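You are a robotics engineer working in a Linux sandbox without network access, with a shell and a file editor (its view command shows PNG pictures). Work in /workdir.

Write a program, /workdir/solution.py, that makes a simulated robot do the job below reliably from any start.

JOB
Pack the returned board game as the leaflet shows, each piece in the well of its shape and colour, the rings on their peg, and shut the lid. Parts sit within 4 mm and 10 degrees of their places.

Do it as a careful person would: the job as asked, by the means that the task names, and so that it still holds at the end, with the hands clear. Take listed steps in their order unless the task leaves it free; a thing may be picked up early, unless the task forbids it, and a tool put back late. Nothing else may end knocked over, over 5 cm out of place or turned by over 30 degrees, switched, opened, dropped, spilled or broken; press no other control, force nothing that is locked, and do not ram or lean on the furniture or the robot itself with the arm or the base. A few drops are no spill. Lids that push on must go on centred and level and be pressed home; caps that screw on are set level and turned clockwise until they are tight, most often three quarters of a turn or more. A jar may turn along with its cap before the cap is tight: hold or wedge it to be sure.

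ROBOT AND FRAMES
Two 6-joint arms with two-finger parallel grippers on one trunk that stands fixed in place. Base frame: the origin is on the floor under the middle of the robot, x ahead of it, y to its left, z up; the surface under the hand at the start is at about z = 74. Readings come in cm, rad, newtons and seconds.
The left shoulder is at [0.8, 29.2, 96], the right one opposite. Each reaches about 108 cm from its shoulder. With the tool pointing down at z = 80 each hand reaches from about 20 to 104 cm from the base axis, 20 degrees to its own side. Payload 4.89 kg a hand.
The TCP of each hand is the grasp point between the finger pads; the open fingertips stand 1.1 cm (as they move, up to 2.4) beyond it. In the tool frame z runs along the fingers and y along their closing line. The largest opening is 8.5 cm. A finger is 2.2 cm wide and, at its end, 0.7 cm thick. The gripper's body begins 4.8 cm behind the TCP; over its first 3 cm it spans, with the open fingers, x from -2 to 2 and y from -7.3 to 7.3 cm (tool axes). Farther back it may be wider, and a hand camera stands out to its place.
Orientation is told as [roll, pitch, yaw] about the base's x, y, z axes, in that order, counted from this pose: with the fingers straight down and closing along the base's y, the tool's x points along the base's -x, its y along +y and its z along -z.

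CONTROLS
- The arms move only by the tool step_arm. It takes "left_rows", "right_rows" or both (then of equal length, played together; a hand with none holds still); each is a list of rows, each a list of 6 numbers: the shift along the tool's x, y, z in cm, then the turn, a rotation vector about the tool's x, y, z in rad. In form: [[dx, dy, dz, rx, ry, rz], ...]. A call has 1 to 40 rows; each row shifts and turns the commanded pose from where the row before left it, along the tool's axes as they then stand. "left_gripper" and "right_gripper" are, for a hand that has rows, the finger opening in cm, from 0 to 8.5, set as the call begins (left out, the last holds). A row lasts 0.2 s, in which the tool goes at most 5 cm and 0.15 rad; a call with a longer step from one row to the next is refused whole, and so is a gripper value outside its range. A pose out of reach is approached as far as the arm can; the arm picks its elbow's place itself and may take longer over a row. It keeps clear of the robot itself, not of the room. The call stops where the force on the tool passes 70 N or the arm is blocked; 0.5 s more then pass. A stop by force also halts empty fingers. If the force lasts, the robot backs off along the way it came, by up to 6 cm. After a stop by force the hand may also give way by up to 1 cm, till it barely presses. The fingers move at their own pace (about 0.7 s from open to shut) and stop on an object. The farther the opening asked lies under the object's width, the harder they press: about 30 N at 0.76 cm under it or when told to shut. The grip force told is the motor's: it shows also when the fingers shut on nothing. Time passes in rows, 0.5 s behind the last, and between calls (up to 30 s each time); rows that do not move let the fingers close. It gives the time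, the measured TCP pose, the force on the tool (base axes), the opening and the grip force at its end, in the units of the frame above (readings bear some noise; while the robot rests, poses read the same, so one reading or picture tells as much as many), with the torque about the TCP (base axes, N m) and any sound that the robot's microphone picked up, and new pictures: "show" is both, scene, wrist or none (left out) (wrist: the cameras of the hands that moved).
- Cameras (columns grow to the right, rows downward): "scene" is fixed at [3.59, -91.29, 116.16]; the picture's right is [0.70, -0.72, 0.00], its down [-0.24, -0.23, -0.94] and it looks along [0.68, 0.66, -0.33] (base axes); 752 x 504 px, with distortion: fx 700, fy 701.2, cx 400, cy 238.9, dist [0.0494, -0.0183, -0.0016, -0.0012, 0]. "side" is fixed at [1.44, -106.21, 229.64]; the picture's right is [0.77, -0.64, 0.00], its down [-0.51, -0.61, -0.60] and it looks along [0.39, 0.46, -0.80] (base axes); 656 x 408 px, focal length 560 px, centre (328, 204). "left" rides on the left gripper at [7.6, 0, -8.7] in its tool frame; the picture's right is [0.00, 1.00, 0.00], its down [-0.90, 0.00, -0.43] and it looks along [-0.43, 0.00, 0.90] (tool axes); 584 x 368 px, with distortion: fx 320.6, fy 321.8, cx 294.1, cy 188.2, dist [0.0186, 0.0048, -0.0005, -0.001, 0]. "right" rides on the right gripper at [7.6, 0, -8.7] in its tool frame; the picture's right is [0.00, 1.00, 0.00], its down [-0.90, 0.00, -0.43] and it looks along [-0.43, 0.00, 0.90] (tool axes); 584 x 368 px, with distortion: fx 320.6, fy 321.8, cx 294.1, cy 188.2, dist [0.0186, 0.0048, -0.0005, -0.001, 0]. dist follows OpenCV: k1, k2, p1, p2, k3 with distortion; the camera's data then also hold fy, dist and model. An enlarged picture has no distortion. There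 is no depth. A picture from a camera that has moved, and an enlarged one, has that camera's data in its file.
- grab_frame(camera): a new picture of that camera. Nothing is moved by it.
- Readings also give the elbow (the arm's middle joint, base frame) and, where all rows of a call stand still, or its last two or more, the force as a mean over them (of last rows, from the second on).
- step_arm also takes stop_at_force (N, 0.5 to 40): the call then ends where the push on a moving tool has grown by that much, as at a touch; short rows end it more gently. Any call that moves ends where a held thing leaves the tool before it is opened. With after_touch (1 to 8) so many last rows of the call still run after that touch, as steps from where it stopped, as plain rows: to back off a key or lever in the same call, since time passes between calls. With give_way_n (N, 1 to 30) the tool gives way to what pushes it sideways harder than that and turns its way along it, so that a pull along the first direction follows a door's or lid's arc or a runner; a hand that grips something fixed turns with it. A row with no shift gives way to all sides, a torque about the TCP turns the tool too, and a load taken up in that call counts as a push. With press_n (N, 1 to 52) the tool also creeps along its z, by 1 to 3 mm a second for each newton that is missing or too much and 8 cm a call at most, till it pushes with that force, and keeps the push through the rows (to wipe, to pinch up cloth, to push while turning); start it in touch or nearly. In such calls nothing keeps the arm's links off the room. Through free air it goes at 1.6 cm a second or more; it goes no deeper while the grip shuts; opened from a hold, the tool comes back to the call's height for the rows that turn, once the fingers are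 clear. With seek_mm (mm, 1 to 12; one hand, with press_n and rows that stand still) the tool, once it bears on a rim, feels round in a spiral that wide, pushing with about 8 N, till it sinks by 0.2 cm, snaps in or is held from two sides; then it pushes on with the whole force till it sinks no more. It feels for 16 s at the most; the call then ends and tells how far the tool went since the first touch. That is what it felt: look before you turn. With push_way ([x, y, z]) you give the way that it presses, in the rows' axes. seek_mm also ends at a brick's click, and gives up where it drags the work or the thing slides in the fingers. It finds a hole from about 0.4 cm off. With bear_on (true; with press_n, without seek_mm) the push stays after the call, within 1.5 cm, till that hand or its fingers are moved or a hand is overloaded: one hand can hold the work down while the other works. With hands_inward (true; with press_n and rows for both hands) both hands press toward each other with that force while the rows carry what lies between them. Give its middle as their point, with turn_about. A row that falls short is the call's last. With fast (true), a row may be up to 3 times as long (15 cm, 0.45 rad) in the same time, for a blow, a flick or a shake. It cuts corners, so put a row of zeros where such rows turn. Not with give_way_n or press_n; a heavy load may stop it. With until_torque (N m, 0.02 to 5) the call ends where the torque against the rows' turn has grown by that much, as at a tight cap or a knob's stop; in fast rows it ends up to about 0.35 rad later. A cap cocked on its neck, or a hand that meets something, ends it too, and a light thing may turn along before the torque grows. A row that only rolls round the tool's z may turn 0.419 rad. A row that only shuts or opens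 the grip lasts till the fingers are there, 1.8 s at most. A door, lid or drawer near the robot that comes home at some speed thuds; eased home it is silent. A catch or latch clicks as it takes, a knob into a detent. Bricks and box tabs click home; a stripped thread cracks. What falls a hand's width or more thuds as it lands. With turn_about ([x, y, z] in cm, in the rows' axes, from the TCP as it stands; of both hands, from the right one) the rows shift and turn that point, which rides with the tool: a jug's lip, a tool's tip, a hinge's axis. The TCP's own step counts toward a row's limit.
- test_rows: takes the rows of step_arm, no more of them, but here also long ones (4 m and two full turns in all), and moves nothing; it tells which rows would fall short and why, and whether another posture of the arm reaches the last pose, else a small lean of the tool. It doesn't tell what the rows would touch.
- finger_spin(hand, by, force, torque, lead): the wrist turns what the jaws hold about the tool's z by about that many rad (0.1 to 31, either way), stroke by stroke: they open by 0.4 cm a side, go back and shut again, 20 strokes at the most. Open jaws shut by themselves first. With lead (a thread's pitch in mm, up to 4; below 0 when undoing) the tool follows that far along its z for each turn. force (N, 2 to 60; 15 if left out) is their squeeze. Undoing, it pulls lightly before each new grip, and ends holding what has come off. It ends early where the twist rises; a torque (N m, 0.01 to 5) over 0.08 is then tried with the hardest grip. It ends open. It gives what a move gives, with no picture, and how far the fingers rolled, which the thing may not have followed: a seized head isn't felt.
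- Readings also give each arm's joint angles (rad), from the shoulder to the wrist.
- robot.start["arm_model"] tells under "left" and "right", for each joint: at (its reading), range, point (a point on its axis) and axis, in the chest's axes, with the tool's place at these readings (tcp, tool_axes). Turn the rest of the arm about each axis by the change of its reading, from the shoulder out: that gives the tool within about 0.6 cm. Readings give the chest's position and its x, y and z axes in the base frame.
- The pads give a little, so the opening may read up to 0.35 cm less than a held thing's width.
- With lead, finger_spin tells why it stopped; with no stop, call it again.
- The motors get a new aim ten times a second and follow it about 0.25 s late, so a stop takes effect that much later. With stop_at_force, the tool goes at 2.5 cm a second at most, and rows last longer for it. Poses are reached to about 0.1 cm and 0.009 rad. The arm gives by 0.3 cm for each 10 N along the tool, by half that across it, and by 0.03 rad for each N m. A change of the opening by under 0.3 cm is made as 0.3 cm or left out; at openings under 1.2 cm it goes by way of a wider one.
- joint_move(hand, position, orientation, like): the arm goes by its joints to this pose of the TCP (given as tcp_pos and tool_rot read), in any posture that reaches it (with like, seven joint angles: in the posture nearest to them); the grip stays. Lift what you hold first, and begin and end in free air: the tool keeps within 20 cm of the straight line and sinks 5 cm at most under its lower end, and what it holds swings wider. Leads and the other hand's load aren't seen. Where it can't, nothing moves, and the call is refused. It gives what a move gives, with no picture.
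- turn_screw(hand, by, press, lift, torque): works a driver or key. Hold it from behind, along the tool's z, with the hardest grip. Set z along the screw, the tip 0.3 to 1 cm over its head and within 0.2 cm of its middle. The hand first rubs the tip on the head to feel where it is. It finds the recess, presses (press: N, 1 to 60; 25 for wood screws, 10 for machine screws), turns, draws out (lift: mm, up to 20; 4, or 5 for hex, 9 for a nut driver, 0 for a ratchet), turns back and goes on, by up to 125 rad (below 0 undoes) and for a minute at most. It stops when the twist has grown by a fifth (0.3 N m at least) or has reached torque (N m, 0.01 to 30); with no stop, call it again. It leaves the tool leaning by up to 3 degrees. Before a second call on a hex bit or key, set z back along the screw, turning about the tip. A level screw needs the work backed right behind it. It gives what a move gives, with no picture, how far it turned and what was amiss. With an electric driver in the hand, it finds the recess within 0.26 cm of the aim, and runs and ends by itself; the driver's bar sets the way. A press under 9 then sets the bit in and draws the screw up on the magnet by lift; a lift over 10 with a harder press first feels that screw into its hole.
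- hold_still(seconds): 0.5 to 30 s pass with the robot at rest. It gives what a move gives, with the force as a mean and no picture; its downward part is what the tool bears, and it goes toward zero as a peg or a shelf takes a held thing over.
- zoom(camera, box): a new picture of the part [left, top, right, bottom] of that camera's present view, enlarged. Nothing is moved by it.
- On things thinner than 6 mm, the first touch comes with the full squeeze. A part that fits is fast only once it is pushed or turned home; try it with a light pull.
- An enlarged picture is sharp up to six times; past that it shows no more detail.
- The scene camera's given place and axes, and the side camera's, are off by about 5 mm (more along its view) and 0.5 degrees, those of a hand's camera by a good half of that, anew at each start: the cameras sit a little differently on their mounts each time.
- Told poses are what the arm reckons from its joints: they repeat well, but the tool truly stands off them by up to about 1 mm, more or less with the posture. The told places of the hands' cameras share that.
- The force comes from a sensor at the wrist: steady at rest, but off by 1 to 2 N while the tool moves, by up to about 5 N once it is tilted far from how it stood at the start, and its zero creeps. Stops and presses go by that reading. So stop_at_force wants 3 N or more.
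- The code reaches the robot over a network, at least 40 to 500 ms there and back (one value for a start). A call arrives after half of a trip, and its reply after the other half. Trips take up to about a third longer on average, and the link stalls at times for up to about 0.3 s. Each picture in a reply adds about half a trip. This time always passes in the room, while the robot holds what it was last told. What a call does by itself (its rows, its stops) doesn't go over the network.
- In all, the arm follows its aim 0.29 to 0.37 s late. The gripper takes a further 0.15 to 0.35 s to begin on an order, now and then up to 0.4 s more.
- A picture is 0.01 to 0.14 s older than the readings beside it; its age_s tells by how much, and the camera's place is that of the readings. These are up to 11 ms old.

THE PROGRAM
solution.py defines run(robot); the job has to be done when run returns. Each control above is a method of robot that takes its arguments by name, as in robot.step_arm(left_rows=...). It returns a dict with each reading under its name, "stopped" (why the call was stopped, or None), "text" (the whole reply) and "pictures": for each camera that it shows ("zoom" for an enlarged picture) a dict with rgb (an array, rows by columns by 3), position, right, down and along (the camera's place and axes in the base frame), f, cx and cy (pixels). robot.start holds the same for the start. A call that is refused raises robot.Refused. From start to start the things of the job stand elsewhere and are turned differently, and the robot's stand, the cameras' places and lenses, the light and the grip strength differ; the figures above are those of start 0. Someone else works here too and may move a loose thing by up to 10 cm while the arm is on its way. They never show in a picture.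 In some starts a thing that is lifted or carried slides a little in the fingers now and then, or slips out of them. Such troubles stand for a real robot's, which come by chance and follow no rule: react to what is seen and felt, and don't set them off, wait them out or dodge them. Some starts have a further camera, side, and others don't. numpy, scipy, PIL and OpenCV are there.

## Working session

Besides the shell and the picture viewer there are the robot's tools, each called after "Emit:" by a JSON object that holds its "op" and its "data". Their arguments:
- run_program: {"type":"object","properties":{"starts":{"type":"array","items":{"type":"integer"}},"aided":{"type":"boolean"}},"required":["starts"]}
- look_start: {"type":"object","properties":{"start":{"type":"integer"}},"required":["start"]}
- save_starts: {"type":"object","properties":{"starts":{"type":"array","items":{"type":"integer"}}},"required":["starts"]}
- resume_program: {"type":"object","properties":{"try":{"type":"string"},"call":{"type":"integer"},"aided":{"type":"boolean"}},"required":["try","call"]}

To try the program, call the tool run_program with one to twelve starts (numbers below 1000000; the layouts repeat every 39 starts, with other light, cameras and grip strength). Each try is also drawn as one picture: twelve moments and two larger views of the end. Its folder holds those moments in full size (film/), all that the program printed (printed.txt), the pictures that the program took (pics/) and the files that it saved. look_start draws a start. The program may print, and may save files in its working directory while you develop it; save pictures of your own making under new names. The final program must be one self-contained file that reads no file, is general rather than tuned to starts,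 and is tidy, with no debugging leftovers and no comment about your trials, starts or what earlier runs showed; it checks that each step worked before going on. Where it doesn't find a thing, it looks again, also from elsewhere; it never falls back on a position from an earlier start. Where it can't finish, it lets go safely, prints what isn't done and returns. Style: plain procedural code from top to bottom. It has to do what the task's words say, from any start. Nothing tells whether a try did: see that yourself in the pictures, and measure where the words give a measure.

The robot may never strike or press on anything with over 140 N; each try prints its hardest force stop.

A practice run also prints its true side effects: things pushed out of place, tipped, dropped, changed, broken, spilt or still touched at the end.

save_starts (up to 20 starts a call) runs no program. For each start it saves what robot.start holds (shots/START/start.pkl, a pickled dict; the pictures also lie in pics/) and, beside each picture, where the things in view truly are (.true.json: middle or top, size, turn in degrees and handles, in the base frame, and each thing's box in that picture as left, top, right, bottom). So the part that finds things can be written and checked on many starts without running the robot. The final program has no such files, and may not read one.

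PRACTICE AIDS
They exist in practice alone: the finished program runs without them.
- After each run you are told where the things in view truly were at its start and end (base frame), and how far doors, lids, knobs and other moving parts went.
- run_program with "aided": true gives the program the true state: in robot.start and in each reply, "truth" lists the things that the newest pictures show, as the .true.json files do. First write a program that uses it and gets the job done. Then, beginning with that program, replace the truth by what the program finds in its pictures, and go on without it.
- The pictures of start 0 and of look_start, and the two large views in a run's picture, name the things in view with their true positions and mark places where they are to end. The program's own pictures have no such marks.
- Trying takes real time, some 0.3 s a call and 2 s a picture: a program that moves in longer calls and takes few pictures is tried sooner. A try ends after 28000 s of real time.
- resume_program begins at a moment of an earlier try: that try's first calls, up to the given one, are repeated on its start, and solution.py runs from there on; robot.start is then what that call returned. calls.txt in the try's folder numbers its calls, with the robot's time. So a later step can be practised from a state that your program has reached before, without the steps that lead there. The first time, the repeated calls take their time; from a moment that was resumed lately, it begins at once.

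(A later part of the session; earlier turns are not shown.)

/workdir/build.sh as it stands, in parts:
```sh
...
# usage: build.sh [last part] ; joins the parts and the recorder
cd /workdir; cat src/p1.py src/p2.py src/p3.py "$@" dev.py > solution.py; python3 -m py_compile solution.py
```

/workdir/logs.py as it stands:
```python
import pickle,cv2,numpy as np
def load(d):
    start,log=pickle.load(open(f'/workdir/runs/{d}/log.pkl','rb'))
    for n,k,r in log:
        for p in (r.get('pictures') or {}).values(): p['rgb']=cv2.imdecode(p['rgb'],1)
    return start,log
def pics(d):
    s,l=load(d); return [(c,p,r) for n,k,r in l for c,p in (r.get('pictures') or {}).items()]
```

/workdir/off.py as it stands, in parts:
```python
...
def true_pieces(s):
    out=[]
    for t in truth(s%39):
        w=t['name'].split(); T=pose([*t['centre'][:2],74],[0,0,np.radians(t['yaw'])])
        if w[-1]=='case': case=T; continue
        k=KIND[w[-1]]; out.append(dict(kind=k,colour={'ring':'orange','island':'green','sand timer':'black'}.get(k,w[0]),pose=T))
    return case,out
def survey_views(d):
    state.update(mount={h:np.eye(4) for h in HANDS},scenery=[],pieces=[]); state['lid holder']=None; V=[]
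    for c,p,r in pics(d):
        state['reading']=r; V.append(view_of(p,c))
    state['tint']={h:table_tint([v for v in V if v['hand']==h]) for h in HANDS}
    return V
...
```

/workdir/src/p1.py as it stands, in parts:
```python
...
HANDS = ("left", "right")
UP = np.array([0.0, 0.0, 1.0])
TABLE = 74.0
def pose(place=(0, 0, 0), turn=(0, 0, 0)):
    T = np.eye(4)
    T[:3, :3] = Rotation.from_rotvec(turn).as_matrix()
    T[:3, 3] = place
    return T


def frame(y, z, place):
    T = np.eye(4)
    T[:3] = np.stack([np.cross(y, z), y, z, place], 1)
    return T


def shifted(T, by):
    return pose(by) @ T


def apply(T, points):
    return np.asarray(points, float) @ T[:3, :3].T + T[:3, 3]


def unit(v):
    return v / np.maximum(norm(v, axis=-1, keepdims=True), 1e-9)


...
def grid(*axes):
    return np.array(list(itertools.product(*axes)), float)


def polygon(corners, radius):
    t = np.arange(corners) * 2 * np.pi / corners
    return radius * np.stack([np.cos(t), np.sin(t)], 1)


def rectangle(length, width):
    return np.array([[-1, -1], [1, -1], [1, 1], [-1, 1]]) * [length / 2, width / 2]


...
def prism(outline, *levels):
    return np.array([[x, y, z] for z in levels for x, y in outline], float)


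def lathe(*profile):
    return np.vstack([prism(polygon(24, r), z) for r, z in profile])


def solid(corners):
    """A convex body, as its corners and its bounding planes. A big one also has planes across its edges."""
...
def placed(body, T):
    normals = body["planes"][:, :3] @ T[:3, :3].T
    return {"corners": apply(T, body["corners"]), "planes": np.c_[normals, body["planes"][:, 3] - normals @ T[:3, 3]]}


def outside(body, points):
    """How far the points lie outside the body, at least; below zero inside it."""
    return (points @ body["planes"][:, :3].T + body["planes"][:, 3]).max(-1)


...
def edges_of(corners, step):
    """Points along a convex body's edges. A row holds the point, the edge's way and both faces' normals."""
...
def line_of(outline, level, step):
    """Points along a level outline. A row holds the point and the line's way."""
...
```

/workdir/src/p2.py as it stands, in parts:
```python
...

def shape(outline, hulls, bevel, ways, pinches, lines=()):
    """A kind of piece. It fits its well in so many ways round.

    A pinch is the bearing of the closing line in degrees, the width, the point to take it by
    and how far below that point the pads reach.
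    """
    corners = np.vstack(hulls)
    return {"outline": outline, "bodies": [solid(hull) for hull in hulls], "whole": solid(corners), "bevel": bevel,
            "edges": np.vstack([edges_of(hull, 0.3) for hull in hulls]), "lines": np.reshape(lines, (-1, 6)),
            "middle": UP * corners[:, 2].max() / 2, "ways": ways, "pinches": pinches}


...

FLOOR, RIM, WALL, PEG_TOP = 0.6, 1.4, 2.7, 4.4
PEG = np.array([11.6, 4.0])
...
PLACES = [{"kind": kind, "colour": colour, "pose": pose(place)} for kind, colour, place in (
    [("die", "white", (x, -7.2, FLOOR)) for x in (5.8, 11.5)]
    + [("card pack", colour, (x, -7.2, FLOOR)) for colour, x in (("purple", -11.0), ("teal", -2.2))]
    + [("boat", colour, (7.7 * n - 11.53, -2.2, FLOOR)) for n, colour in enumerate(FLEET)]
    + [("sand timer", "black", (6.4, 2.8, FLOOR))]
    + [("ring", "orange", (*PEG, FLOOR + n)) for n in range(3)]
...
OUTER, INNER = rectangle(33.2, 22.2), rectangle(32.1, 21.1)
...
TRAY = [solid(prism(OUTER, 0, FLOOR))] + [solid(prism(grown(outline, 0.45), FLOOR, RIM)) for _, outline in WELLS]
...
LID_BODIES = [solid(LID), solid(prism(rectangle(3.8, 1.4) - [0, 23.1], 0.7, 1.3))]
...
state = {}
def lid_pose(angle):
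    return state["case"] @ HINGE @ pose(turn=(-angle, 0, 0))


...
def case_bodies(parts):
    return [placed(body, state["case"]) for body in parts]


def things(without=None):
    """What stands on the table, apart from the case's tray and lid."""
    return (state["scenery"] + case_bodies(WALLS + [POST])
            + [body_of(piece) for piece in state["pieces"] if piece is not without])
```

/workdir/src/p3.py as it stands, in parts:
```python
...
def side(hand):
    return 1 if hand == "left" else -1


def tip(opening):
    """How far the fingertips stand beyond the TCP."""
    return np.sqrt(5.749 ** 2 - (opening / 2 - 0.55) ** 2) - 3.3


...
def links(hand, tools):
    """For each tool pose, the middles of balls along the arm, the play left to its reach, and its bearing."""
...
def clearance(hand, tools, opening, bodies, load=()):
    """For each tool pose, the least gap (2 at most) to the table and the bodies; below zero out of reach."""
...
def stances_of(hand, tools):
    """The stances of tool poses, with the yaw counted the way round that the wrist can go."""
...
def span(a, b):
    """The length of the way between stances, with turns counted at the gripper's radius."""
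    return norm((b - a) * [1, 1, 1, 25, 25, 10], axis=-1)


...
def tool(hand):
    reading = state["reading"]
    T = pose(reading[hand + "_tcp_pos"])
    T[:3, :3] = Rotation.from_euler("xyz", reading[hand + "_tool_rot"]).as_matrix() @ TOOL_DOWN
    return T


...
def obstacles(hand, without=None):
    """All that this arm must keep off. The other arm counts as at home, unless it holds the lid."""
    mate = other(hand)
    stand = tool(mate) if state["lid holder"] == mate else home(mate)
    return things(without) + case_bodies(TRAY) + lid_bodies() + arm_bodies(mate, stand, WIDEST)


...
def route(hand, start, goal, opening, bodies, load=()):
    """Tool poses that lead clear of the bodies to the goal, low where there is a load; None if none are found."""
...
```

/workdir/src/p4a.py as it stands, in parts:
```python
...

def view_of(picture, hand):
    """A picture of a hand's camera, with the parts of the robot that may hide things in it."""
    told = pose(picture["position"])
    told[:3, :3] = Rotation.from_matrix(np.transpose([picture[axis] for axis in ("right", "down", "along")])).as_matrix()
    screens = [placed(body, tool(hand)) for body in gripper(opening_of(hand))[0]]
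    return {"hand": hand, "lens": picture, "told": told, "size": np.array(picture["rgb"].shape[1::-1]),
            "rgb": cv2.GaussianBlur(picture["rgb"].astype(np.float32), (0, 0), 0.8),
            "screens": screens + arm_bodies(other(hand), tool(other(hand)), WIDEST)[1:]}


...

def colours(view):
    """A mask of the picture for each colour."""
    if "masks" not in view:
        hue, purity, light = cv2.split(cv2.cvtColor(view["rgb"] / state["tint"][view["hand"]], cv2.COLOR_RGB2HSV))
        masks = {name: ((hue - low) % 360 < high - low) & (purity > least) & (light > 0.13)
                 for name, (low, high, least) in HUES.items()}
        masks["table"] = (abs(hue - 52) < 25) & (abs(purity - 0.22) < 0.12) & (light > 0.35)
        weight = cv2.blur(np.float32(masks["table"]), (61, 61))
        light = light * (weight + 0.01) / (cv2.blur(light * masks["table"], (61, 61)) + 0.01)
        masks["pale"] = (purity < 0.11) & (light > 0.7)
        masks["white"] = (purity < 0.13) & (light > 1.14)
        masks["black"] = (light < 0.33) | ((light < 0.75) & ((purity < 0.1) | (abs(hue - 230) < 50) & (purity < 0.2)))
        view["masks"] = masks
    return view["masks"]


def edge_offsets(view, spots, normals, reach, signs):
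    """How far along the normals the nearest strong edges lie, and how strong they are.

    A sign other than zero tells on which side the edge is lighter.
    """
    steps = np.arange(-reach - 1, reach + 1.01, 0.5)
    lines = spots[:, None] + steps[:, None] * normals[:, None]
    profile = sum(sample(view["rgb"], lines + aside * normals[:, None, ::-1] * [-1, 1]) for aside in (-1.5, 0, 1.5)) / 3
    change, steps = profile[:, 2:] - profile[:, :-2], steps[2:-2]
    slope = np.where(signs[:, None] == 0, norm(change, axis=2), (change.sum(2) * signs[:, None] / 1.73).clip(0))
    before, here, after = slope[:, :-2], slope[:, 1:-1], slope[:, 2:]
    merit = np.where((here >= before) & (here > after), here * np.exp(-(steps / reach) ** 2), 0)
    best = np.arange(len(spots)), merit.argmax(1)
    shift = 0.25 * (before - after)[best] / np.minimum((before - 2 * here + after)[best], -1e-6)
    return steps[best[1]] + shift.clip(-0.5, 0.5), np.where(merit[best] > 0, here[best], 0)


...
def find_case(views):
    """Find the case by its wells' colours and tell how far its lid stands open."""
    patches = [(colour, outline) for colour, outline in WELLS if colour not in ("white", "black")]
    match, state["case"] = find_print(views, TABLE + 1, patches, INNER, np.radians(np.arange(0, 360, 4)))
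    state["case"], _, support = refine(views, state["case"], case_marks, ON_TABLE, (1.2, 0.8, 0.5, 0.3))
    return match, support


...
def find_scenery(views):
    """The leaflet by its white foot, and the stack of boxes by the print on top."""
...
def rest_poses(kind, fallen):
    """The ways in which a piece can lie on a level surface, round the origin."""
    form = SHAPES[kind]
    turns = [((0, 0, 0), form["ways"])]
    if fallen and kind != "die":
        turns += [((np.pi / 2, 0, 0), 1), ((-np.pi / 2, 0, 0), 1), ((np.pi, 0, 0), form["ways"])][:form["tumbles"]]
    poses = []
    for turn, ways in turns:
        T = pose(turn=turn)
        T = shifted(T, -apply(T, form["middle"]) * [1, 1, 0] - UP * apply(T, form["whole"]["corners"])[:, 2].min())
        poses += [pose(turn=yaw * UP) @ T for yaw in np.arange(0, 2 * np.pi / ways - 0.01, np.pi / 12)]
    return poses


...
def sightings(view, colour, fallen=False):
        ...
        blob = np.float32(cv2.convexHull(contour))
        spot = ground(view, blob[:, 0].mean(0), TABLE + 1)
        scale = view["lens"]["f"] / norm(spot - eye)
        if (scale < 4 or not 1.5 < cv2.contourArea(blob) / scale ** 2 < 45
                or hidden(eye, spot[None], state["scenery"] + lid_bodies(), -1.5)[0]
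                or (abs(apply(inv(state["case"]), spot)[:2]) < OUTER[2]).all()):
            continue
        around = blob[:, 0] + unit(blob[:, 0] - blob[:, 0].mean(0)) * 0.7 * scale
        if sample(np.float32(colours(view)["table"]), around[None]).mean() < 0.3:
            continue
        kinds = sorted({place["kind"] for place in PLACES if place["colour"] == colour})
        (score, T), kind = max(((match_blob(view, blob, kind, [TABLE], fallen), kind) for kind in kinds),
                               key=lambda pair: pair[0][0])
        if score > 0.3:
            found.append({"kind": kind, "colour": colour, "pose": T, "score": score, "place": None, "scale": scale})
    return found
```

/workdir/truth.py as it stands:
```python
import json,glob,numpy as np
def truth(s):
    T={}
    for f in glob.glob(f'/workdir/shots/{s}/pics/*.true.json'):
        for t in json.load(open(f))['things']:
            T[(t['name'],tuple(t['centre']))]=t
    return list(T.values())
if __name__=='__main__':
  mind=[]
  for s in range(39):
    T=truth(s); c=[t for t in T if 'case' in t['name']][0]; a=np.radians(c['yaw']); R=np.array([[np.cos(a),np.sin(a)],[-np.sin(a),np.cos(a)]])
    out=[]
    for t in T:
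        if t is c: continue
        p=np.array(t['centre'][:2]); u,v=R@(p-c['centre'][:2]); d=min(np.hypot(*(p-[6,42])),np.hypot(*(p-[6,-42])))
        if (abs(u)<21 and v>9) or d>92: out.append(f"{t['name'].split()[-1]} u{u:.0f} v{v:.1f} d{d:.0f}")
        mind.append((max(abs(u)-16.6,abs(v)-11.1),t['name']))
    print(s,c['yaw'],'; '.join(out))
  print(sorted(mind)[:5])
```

View /workdir/v/a.png

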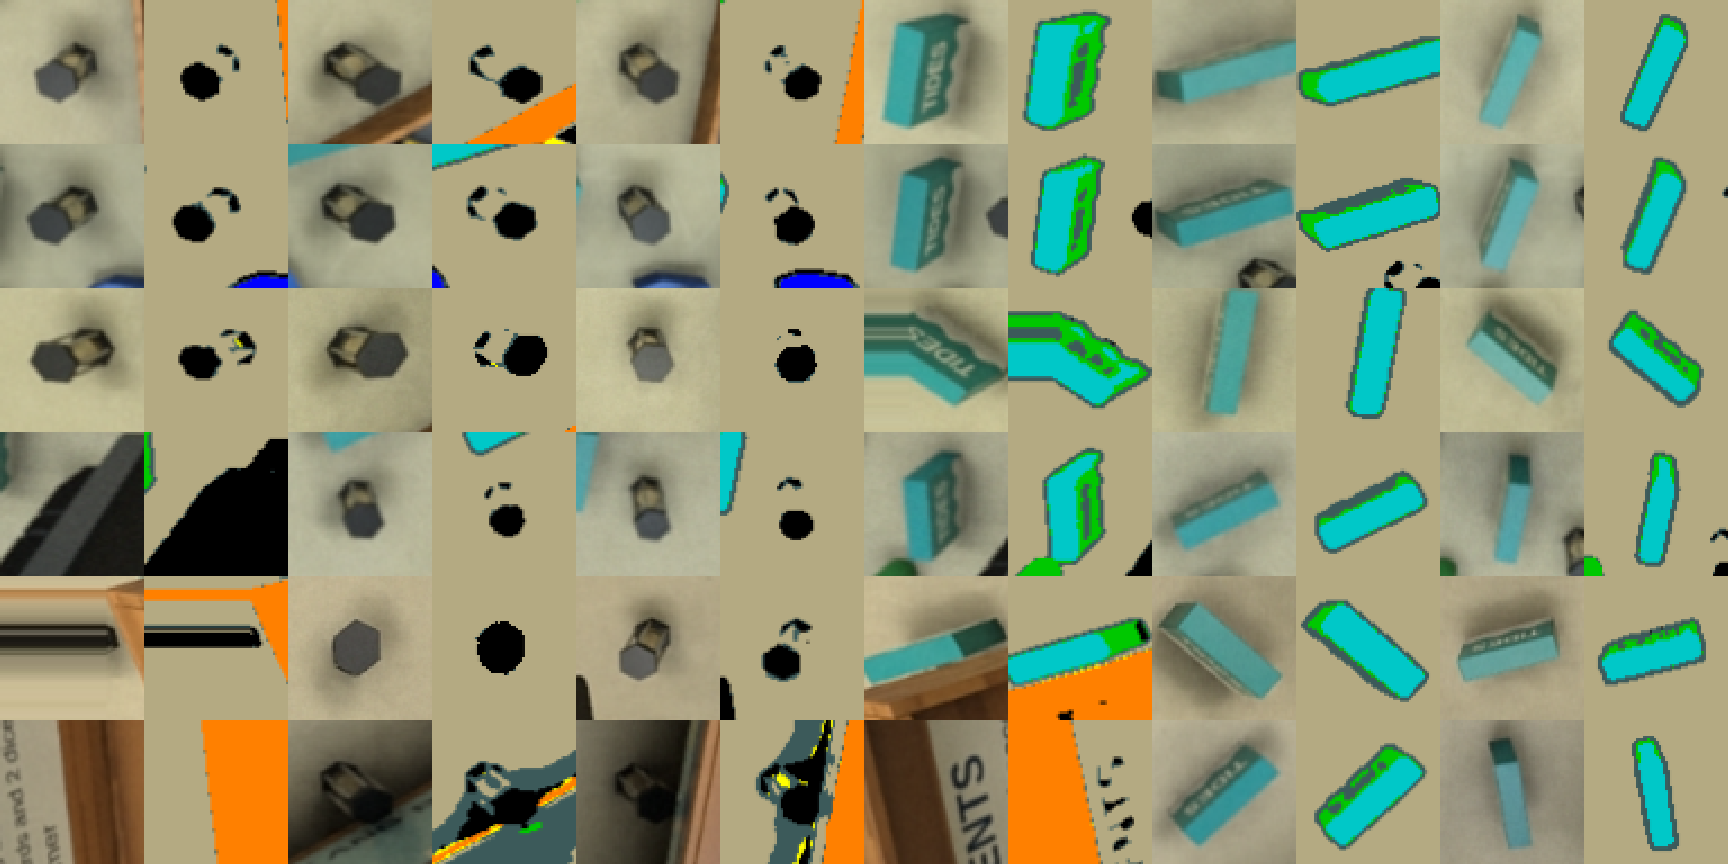

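```bash
cd /workdir; python3 - <<'E'
s=open('src/p4a.py').read()
a=s.index('def colours(view)'); b=s.index('def edge_offsets')
s=s[:a]+'''def colours(view):
    """A mask of the picture for each colour."""
    if "masks" not in view:
        rgb = view["rgb"] / state["tint"][view["hand"]]
        hue, purity, light = cv2.split(cv2.cvtColor(rgb, cv2.COLOR_RGB2HSV))
        masks = {name: ((hue - low) % 360 < high - low) & (purity > np.where(light > 0.8, pale, dark)) & (light > 0.08)
                 for name, (low, high, pale, dark) in HUES.items()}
        masks["table"] = (abs(hue - 52) < 25) & (purity > 0.1) & (purity < 0.47 - 0.13 * light) & (light > 0.12)
        light = light * (cv2.blur(np.float32(masks["table"]), (61, 61)) + 0.01) / (
            cv2.blur(light * masks["table"], (61, 61)) + 0.01)
        masks["pale"] = (purity < 0.11) & (light > 0.7)
        masks["white"] = (purity < 0.13) & (light > 1.14)
        masks["black"] = (light < 0.78) & (purity < 0.25) & (0.92 * rgb[..., :2].max(2) < rgb[..., 2] + 0.005)
        view["masks"] = masks
    return view["masks"]


'''+s[b:]
a=s.index('HUES ='); b=s.index('def view_of')
s=s[:a]+'''# The range of hue, and the least purity where the colour is light and where it is dark.
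HUES = {"red": (-25, 12, 0.3, 0.35), "orange": (12, 37, 0.36, 0.55), "yellow": (37, 68, 0.39, 0.62),
        "green": (85, 151, 0.22, 0.25), "teal": (149, 203, 0.22, 0.25), "blue": (203, 243, 0.3, 0.3),
        "purple": (248, 310, 0.22, 0.22)}


'''+s[b:]
s=s.replace('''    turns = [((0, 0, 0), form["ways"])]
    if fallen and kind != "die":
        turns += [((np.pi / 2, 0, 0), 1), ((-np.pi / 2, 0, 0), 1), ((np.pi, 0, 0), form["ways"])][:form["tumbles"]]
    poses = []
    for turn, ways in turns:
        T = pose(turn=turn)
''','''    poses = []
    for roll in (0, *form["tumbles"]) if fallen else (0,):
        T, ways = pose(turn=(np.radians(roll), 0, 0)), 1 if roll % 180 else form["ways"]
''')
s=s.replace('around[None]).mean() < 0.3','around[None]).mean() < 0.4').replace("if score > 0.3:","if score > 0.38:")
open('src/p4a.py','w').write(s)
s=open('src/p2.py').read()
a=s.index('def shape('); b=s.index('FLOOR, RIM, WALL, PEG_TOP =')
s=s[:a]+'''def shape(outline, hulls, ways, pinches, bevel=0.0, coloured=(), lines=(), tumbles=()):
    """A kind of piece, made of convex hulls. It fits its well in so many ways round.

    A pinch is the bearing of the closing line in degrees, the width, the point to take the piece by and how far
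    below that point the pads reach. Coloured are the parts that may show in its colour, where not all of it does.
    Lines are drawn on its top. Tumbles are the rolls, in degrees, by which it may come to lie.
    """
    corners = np.vstack(hulls)
    return {"outline": outline, "bodies": [solid(hull) for hull in hulls], "whole": solid(corners), "ways": ways,
            "edges": np.vstack([edges_of(hull, 0.3) for hull in hulls]), "middle": UP * corners[:, 2].max() / 2,
            "pinches": pinches, "bevel": bevel, "coloured": [corners, *coloured], "lines": lines, "tumbles": tumbles}


PACK, DIE, ISLAND, TIMER = rectangle(6.4, 1.6), rectangle(1.9, 1.9), polygon(6, 2.1), polygon(6, 1.4)
BOAT = np.array([[-2.6, -1], [0.9, -1], [2.6, 0], [0.9, 1], [-2.6, 1]])
CABIN = rectangle(1.7, 1.2) - [1.15, 0]
SHAPES = {
    "die": shape(DIE, [prism(DIE, 0, 1.9)], 4, [(a, 1.9, (0, 0, 1.6), 0.62) for a in (0, 90)],
                 bevel=0.12, coloured=[prism(DIE, 1.9)]),
    "card pack": shape(PACK, [prism(PACK, 0, 4.3)], 2,
                       [(90, 1.6, (x, 0, 3.4), 1.1) for x in (0, -1.8, 1.8)] + [(0, 6.4, (0, 0, 3.4), 1.1)],
                       bevel=0.07, coloured=[prism(PACK, 2.5, 4.3)], tumbles=[90]),
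    "boat": shape(BOAT, [prism(BOAT, 0, 1.8), prism(CABIN, 1.8, 2.6)], 1,
                  [(90, 2.0, (-0.6, 0, 1.55), 0.6), (0, 5.2, (0, 0, 1.55), 0.6)],
                  bevel=0.1, coloured=[prism(BOAT, 0, 1.8)], tumbles=[90, -90, 180]),
    "sand timer": shape(TIMER, [prism(TIMER, 0, 0.5), prism(TIMER, 3.9, 4.4)], 6,
                        [(a, 2.42, (0, 0, 3.9), 1.2) for a in (30, 90, 150)],
                        bevel=0.05, coloured=[prism(TIMER, 4.2, 4.4)], tumbles=[90]),
    "ring": shape(polygon(24, 1.75), [lathe((1.76, 0), (1.76, 0.6), (1.0, 1.0))], 24,
                  [(a, 3.5, (0, 0, 0.55), 0.37) for a in range(0, 180, 15)],
                  lines=line_of(polygon(24, 0.68), 0.82, 1)),
    "island": shape(ISLAND, [prism(ISLAND, 0, 1.8)], 6, [(a, 3.64, (0, 0, 1.55), 0.6) for a in (30, 90, 150)],
                    bevel=0.1, lines=line_of(polygon(24, 1.1), 1.8, 1), tumbles=[90, 180]),
    "beacon": shape(polygon(12, 1.2), [lathe((1.15, 0), (1.15, 1.95), (0.92, 2.85)), lathe((0.96, 3.45), (0.05, 4.2))],
                    24, [(a, 2.3, (0, 0, 1.7), 0.72) for a in range(0, 180, 15)], tumbles=[90]),
}

'''+s[b:]
open('src/p2.py','w').write(s)
E
cat > src/p5.py <<'E'
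# ---------------------------------------------------------------- planning

CARRY = TABLE + 6.3
ROOMY, SNUG = 1.2, 0.5
PAD = grid(np.linspace(-1.1, 1.1, 23), [0], np.linspace(-3.7, 0, 38))


def upright(T):
    return T[2, 2] > 0.9


def foot(piece, T):
    """The height of the piece's lowest point in this pose."""
    return apply(T, SHAPES[piece["kind"]]["whole"]["corners"])[:, 2].min()


def grasps(piece):
    """The ways to take a piece: the tool's pose in the piece's frame, the width, and a cost."""
    T, form = piece["pose"], SHAPES[piece["kind"]]
    found = []
    for (bearing, width, point, depth), flip in itertools.product(form["pinches"], (0, 180)):
        y = (T @ pose(turn=np.radians(bearing + flip) * UP))[:3, 0]
        if abs(y[2]) > 0.4:
            continue
        cost = (width > 5) * 1.5 + (abs(point[0]) > 1) * 0.4
        point = apply(T, point)
        if not upright(T):
            depth = point[2] - foot(piece, T) - 0.3
        for pitch in np.radians(np.arange(-56, 57, 8)):
            R = frame(y, Rotation.from_rotvec(y * pitch).apply(unit(y * y[2] - UP)), (0, 0, 0))
            pad = apply(R, PAD)
            low = pad[:, 2].min()
            bite = np.r_[pad[pad[:, 2] < low + 1.3 * depth, :2].mean(0), low + depth]
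            found.append((inv(T) @ shifted(R, point - bite - tip(width) * R[:3, 2]), width, cost + 3 * pitch ** 2))
    return found


def stroke_costs(hand, tools, openings, rise, bodies):
    """The cost of coming straight down to each tool pose from so far above; infinite where it can't be done."""
    costs = np.zeros(len(tools))
    for opening in np.unique(openings):
        chosen = np.flatnonzero(openings == opening)
        _, first, same = np.unique(tools[chosen].round(2) + 0.0, axis=0, return_index=True, return_inverse=True)
        poses = tools[chosen[first]]
        gaps = np.where(clearance(hand, poses, opening, bodies) > 0.05, 2.0, -1.0)
        for height, wanted in ((0.5, 0), (rise, 0.35), (rise / 2, 0.1)):
            live = gaps > 0.1
            gaps[live] = gaps[live].clip(max=clearance(hand, shifted(poses[live], height * UP), opening, bodies) - wanted)
        sight = unit(poses[:, :3, :3] @ [-7.6, 0, 11])
        cost = 4 * (0.6 - gaps).clip(0) + 0.3 * (3 - links(hand, poses)[1]).clip(0) + 6 * (sight[:, 2] + 0.62).clip(0)
        costs[chosen] = np.where(gaps > 0.1, cost, np.inf)[same.ravel()]
    return costs


def picks(piece, hands):
    """The grasps by which these hands can take the piece up, as (cost, hand, grasp, width)."""
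    options = grasps(piece)
    found = []
    for hand in hands if options else ():
        tools = piece["pose"] @ np.array([grasp for grasp, _, _ in options])
        openings = np.array([width + ROOMY for _, width, _ in options]).round(1)
        costs = stroke_costs(hand, tools, openings, CARRY - foot(piece, piece["pose"]), obstacles(hand))
        here = stances_of(hand, tool(hand)[None])
        costs += 0.008 * span(here, stances_of(hand, tools))
        found += [(cost + own, hand, grasp, width) for cost, (grasp, width, own) in zip(costs, options) if cost < np.inf]
    return found


def raised(piece, T):
    return shifted(T, UP * (CARRY - foot(piece, T)))


def transfer(piece, options, goals):
    """The best of the picks with which the piece can be carried to one of the goal poses; None if none can."""
    ranked = []
    for hand in HANDS:
        pairs = [(option, goal) for option in options if option[1] == hand for goal in goals]
        if pairs:
            starts = np.array([piece["pose"] @ option[2] for option, _ in pairs])
            ends = np.array([goal @ option[2] for option, goal in pairs])
            openings = np.array([option[3] + SNUG for option, _ in pairs]).round(1)
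            costs = stroke_costs(hand, ends, openings, CARRY - goals[0][2, 3], obstacles(hand, piece))
            costs += 0.015 * span(stances_of(hand, starts), stances_of(hand, ends))
            ranked += [(cost + option[0], option, goal) for cost, (option, goal) in zip(costs, pairs) if cost < np.inf]
    ranked.sort(key=lambda entry: entry[0])
    for cost, (_, hand, grasp, width), goal in ranked[:1] + ranked[3:60:14]:
        start, end = raised(piece, piece["pose"]) @ grasp, raised(piece, goal) @ grasp
        load = apply(inv(grasp), SHAPES[piece["kind"]]["whole"]["corners"])
        if route(hand, start, end, round(width, 1), obstacles(hand, piece), load):
            return {"hand": hand, "grasp": grasp, "width": width, "goal": goal, "cost": cost}
    return None


def seats(place):
    """The poses in which a piece sits in this place."""
    ways = SHAPES[place["kind"]]["ways"]
    return [state["case"] @ place["pose"] @ pose(turn=2 * np.pi * n / ways * UP) for n in range(ways)]


def free_spots(piece):
    """Places on the table with room round them, the handiest first."""
    top = solid(prism(state["ground"], TABLE - 9, TABLE + 9))
    spots = grid(np.arange(50, 100, 2.0), np.arange(-60, 60, 2.0), [TABLE])
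    spots = spots[outside(top, spots) < 0]
    shadows = [solid(prism(body["corners"][:, :2], TABLE - 9, TABLE + 9))
               for body in things(piece) + case_bodies(TRAY[:1]) + [placed(LID_BODIES[0], lid_pose(state["open"]))]]
    room = np.min([outside(body, spots) for body in shadows], 0)
    reach = np.max([norm(spots[:, :2] - [6, 42 * side(hand)], axis=1) for hand in HANDS], 0)
    costs = 4 * (7 - room).clip(0) + 0.2 * norm(spots - piece["pose"][:3, 3], axis=1) + 0.6 * (reach - 82).clip(0)
    chosen = []
    for spot in spots[np.argsort(costs)][room[np.argsort(costs)] > 4]:
        if all(norm(spot - taken) > 7 for taken in chosen):
            chosen.append(spot)
    return chosen[:14]


def relay(piece, options, place):
    """A transfer to a free spot on the table, from where the piece can be taken on to its place."""
    for spot in free_spots(piece) if options else ():
        plan = transfer(piece, options, [pose(spot, yaw * UP) for yaw in np.arange(12) * np.pi / 6])
        if plan:
            now, piece["pose"] = piece["pose"], plan["goal"]
            onward = transfer(piece, picks(piece, HANDS), seats(place))
            piece["pose"] = now
            if onward:
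                return plan
    return None


E
python3 c2.py | cut -c1-330
cat > c4.py <<'E'
exec(open('off.py').read())
def setup(s):
    state['case'],P=true_pieces(s); state['lid']=state['open']=np.radians(115); state['lid holder']=None
    state['reading']=pickle.load(open(f'shots/{s}/start.pkl','rb')); state['pieces']=P
    for p in P: p['place']=None
    state['ground']=np.vstack([p['pose'][:2,3] for p in P]+[apply(state['case'],prism(OUTER,0))[:,:2]])
if __name__=='__main__':
  for s in map(int,sys.argv[1:]):
    V=survey_views(f'008_start{s}'); state['lid']=np.radians(115); find_case(V); sc=find_scenery(V); setup(s); state['scenery']=sc
    out=[]; t=time.time()
    for n,place in enumerate(PLACES):
        c=[p for p in state['pieces'] if p['kind']==place['kind'] and p['colour']==place['colour'] and p['place'] is None]
        if not c:
            p=dict(kind=place['kind'],colour=place['colour'],pose=pose([60,25,74]),place=None); state['pieces'].append(p); p['pose']=pose(free_spots(p)[0])
        else: p=c[0]
        o=picks(p,HANDS); plan=transfer(p,o,seats(place)); tag=''
        if not plan: plan=relay(p,o,place); tag='R'
        if plan:
            z=(p['pose']@plan['grasp'])[2,2]; out.append(f"{p['kind'][:3]}{tag}{plan['hand'][0]}{np.degrees(np.arccos(min(1,-z))):.0f}/{plan['cost']:.1f}")
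        else: out.append(f"**{p['kind']} {len(o)} {apply(inv(state['case']),p['pose'][:3,3]).round()[:2]}**")
        p['pose']=seats(place)[0]; p['place']=n
    print(s,'%.0fs'%(time.time()-t),' '.join(out),flush=True)
E
(python3 c4.py 1 2 6 7 9 11 > o1.txt 2>&1 & python3 c4.py 17 23 30 33 34 38 > o2.txt 2>&1; wait); cat o1.txt o2.txt
```

```text
1 [0.99 0.96] [-0.01 -0.08] 0.2 lid 114.1 0.42 2 [-0.    0.06 -0.16] [ 0.12 -0.09  0.03]
  t 1.7 missed [] minscore 0.67 maxerr [ 0.55 11.  ] bad []
   {'green': (5, (52.0), 0.8), 'blue': (3, (1.0), 0.75), 'yellow': (4, (0.0), 0.82), 'red': (3, (0.0), 0.74)}
2 [0.97 0.96] [ 0.2  -0.21] 0.0 lid 114.9 0.57 2 [ 0.09  0.03 -0.08] [ 0.    0.08 -0.23]
  t 1.9 missed [('sand timer', [72.0, -18.0])] minscore 0.53 maxerr [0.46 8.  ] bad []
   {'blue': (4, (0.0), 0.84), 'green': (3, (0.0), 0.8), 'red': (2, (1.0), 0.72), 'yellow': (1, (0.0), 0.77)}
6 [1.   0.99] [ 0.01 -0.06] 0.1 lid 115.7 0.54 2 [ 0.06 -0.08 -0.14] [-0.01 -0.07 -0.39]
  t 1.8 missed [] minscore 0.7 maxerr [0.31 3.  ] bad [(3, 'yaw', 'sand timer', (0.5), 20)]
   {'red': (3, (1.0), 0.69), 'yellow': (3, (0.0), 0.83), 'blue': (3, (0.0), 0.82)}
7 [1.   0.98] [-0.15 -0.07] 0.2 lid 115.1 0.78 2 [0.02 0.   0.1 ] [ 0.33 -0.11  0.23]
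  t 1.8 missed [('ring', [91.0, 7.0])] minscore 0.53 maxerr [0.32 7.  ] bad []
   {'green': (5, (62.0), 0.84), 'blue': (3, (1.0), 0.76), 'yellow': (4, (1.0), 0.73)}
9 [0.92 0.98] [ 0.27 -0.03] 0.2 lid 114.6 0.6 2 [ 0.06  0.1  -0.11] [ 0.    0.12 -0.35]
  t 1.7 missed [] minscore 0.65 maxerr [0.61 7.  ] bad []
   {'blue': (3, (1.0), 0.76), 'green': (3, (0.0), 0.82), 'red': (1, (0.0), 0.71), 'yellow': (2, (0.0), 0.74)}
11 [1.   0.97] [-0.1  -0.07] -0.3 lid 114.7 0.82 1 [ 0.    0.02 -0.06] [ 0.07 -0.12  0.27]
  t 1.8 missed [] minscore 0.68 maxerr [ 0.25 12.  ] bad [(1, 'yaw', 'boat', (0.4), 171), (5, 'yaw', 'sand timer', (0.73), 12)]
   {'red': (3, (50.0), 0.73), 'blue': (4, (0.0), 0.73), 'yellow': (4, (0.0), 0.81), 'green': (4, (60.0), 0.79)}
17 [1.   0.98] [ 0.01 -0.01] 0.2 lid 114.9 0.71 2 [0.07 0.1  0.44] [ 0.07 -0.03  0.13]
  t 1.9 missed [('ring', [87.0, -2.0])] minscore 0.42 maxerr [ 0.34 16.  ] bad [(1, 'yaw', 'die', (0.42), 16), (3, 'yaw', 'boat', (0.44), 164)]
   {'green': (4, (0.0), 0.77), 'blue': (4, (1.0), 0.82), 'yellow': (3, (0.0), 0.71), 'red': (2, (0.0), 0.7)}
23 [0.99 0.99] [ 0.06 -0.07] -0.2 lid 115.1 0.54 2 [-0.21  0.02  0.04] [0.21 0.1  0.11]
  t 2.1 missed [] minscore 0.57 maxerr [ 0.29 12.  ] bad [(0, 'yaw', 'sand timer', (0.6), 17), (4, 'yaw', 'sand timer', (0.58), 18), (5, 'yaw', 'sand timer', (0.67), 12)]
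   {'green': (4, (0.0), 0.82), 'yellow': (4, (1.0), 0.8), 'blue': (1, (0.0), 0.6), 'red': (3, (0.0), 0.77)}
30 [1.   0.99] [-0.06 -0.09] 0.0 lid 114.8 0.72 2 [ 0.   -0.15 -0.06] [-0.03  0.18 -0.11]
  t 1.5 missed [('boat', [91.0, -4.0])] minscore 0.65 maxerr [0.21 6.  ] bad [(3, 'yaw', 'sand timer', (0.54), 27)]
   {'red': (3, (0.0), 0.72), 'blue': (4, (0.0), 0.79), 'yellow': (4, (1.0), 0.78), 'green': (2, (0.0), 0.76)}
33 [1.   0.98] [0.14 0.08] 0.0 lid 113.9 0.94 1 [-0.03 -0.14  0.16] [0.13 0.02 0.13]
  t 1.8 missed [] minscore 0.64 maxerr [ 0.25 16.  ] bad [(4, 'yaw', 'island', (0.64), 16)]
   {'red': (4, (1.0), 0.69), 'green': (4, (0.0), 0.77), 'blue': (1, (0.0), 0.74), 'yellow': (1, (0.0), 0.7)}
34 [0.92 0.95] [-0.13 -0.02] 0.1 lid 114.4 0.58 2 [-0.    0.09 -0.26] [0.24 0.2  0.36]
  t 1.6 missed [] minscore 0.54 maxerr [0.48 6.  ] bad [(2, 'yaw', 'die', (0.43), 24)]
   {'green': (4, (56.0), 0.83), 'blue': (3, (0.0), 0.78), 'yellow': (3, (0.0), 0.73), 'red': (2, (0.0), 0.7)}
38 [0.94 0.98] [-0.13 -0.04] -0.4 lid 114.5 0.7 2 [ 0.11  0.05 -0.03] [-0.09 -0.06  0.13]
  t 2.1 missed [] minscore 0.48 maxerr [ 0.22 11.  ] bad [(0, 'yaw', 'sand timer', (0.58), 20), (1, 'die', 'white', [59.0, 21.0], (0.45))]
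   {'green': (3, (0.0), 0.76), 'blue': (4, (0.0), 0.77), 'yellow': (3, (0.0), 0.74), 'red': (2, (0.0), 0.76)}
Still running in the background as job /tmp/bash_jobs.1000/953653b70788 (pid 2264).
```

```bash
cd /workdir; cat o1.txt o2.txt; top -bn1 | head -12; kill -- -$(cat /tmp/bash_jobs.1000/953653b70788/pid)
```

```text
1 470s dieRl8/0.6 **die 0 [ 7. 21.]** carl0/1.4 carr8/2.6 boaRl0/0.6 boar0/0.9 boaRl8/0.5 boar16/1.1 sanr0/0.7 rinRl8/0.7 rinRl8/1.3 rinr8/0.9 isll8/0.9 islr0/0.9 islRl0/0.9 beal8/0.7 beaRl0/0.4 beaRl0/1.0 beaRl0/1.0
17 6s **die 0 [-12.  19.]** diel0/0.8 carl0/0.5 carr0/0.8 boal0/1.1 boar0/1.0 boal0/0.9 boar0/0.5 sanr0/0.5 **ring 0 [ 2. 17.]** rinl8/1.1 rinr8/0.5 isll0/1.0 islr8/1.2 isll0/1.0 beal0/0.6 beal0/0.6 beal0/0.7 beal0/0.8
23 6s diel0/1.4 diel0/0.9 carl0/0.7 carr0/0.8 boal0/1.0 boar0/0.7 boal0/0.7 boaRr16/3.4 sanr0/0.6 rinr8/1.2 rinl16/1.5 rinr8/0.9 isll0/0.7 **island 0 [25. 28.]** isll8/1.0 beal0/0.7 beal8/0.8 beal8/0.9 bear8/1.1
30 5s diel0/0.5 diel0/0.9 carl0/0.6 carr0/0.9 boal0/0.7 boar0/0.7 **boat 0 [-6. 19.]** boar0/0.8 sanr0/0.5 rinl16/1.4 rinl16/1.0 rinr8/0.8 isll0/0.7 islr0/1.2 isll0/1.0 beal0/0.6 beal0/0.7 beal8/0.8 beal16/1.1
33 5s diel0/0.6 diel0/0.9 carl0/0.8 carr0/1.0 boal0/0.4 boal0/0.7 boal0/0.7 boar0/0.9 sanr0/0.8 rinl16/1.4 rinl16/1.3 rinr8/1.0 isll0/0.7 **island 0 [13. 20.]** isll0/1.3 beal0/0.6 beal0/0.6 beal8/0.7 beal16/1.0
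34 8s dier8/0.8 dier16/1.1 carr0/0.9 carr8/0.8 boaRl0/0.5 boar0/1.0 boal32/2.2 boar32/3.4 sanr0/0.7 rinl0/1.1 rinl0/0.7 rinr8/1.3 islr8/1.1 islr0/0.8 islr16/1.6 bear8/1.2 bear8/1.1 bear8/1.0 beal8/0.7
38 16s diel16/0.8 diel48/8.9 carRl0/0.6 carr8/1.0 boar16/1.5 boar0/0.8 boal16/1.1 boar16/1.2 sanr0/0.8 rinl8/0.7 rinl8/0.8 rinr8/0.9 **island 0 [ 5. 18.]** islr0/0.8 isll0/0.9 bear8/1.2 beal8/0.9 beal8/0.7 beal8/0.6
top - 11:32:43 up 52 min,  0 users,  load average: 1.52, 1.67, 1.03
Tasks: 83 total, 2 running, 81 sleep, 0 d-sleep, 0 stopped, 0 zombie
%Cpu(s): 51.2 us,  0.0 sy,  0.0 ni, 48.8 id,  0.0 wa,  0.0 hi,  0.0 si,  0.0 st 
MiB Mem :   3984.7 total,   3361.8 free,    469.4 used,    374.4 buff/cache     
MiB Swap:      0.0 total,      0.0 free,      0.0 used.   3515.3 avail Mem 

  PID USER      PR  NI    VIRT    RES    SHR S  %CPU  %MEM     TIME+ COMMAND
 2275 agent     20   0  658340 219368  60608 R  98.9   5.4  15:30.79 python3.13
  439 root      20   0   22364  16840   5648 S   4.9   0.4   0:17.34 python3.13
    1 root      10 -10   65404  13260  10072 S   0.0   0.3   0:12.43 process_a+
    2 root      20   0       0      0      0 S   0.0   0.0   0:00.00 kthreadd
    3 root      20   0       0      0      0 S   0.0   0.0   0:00.00 pool_work+
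```

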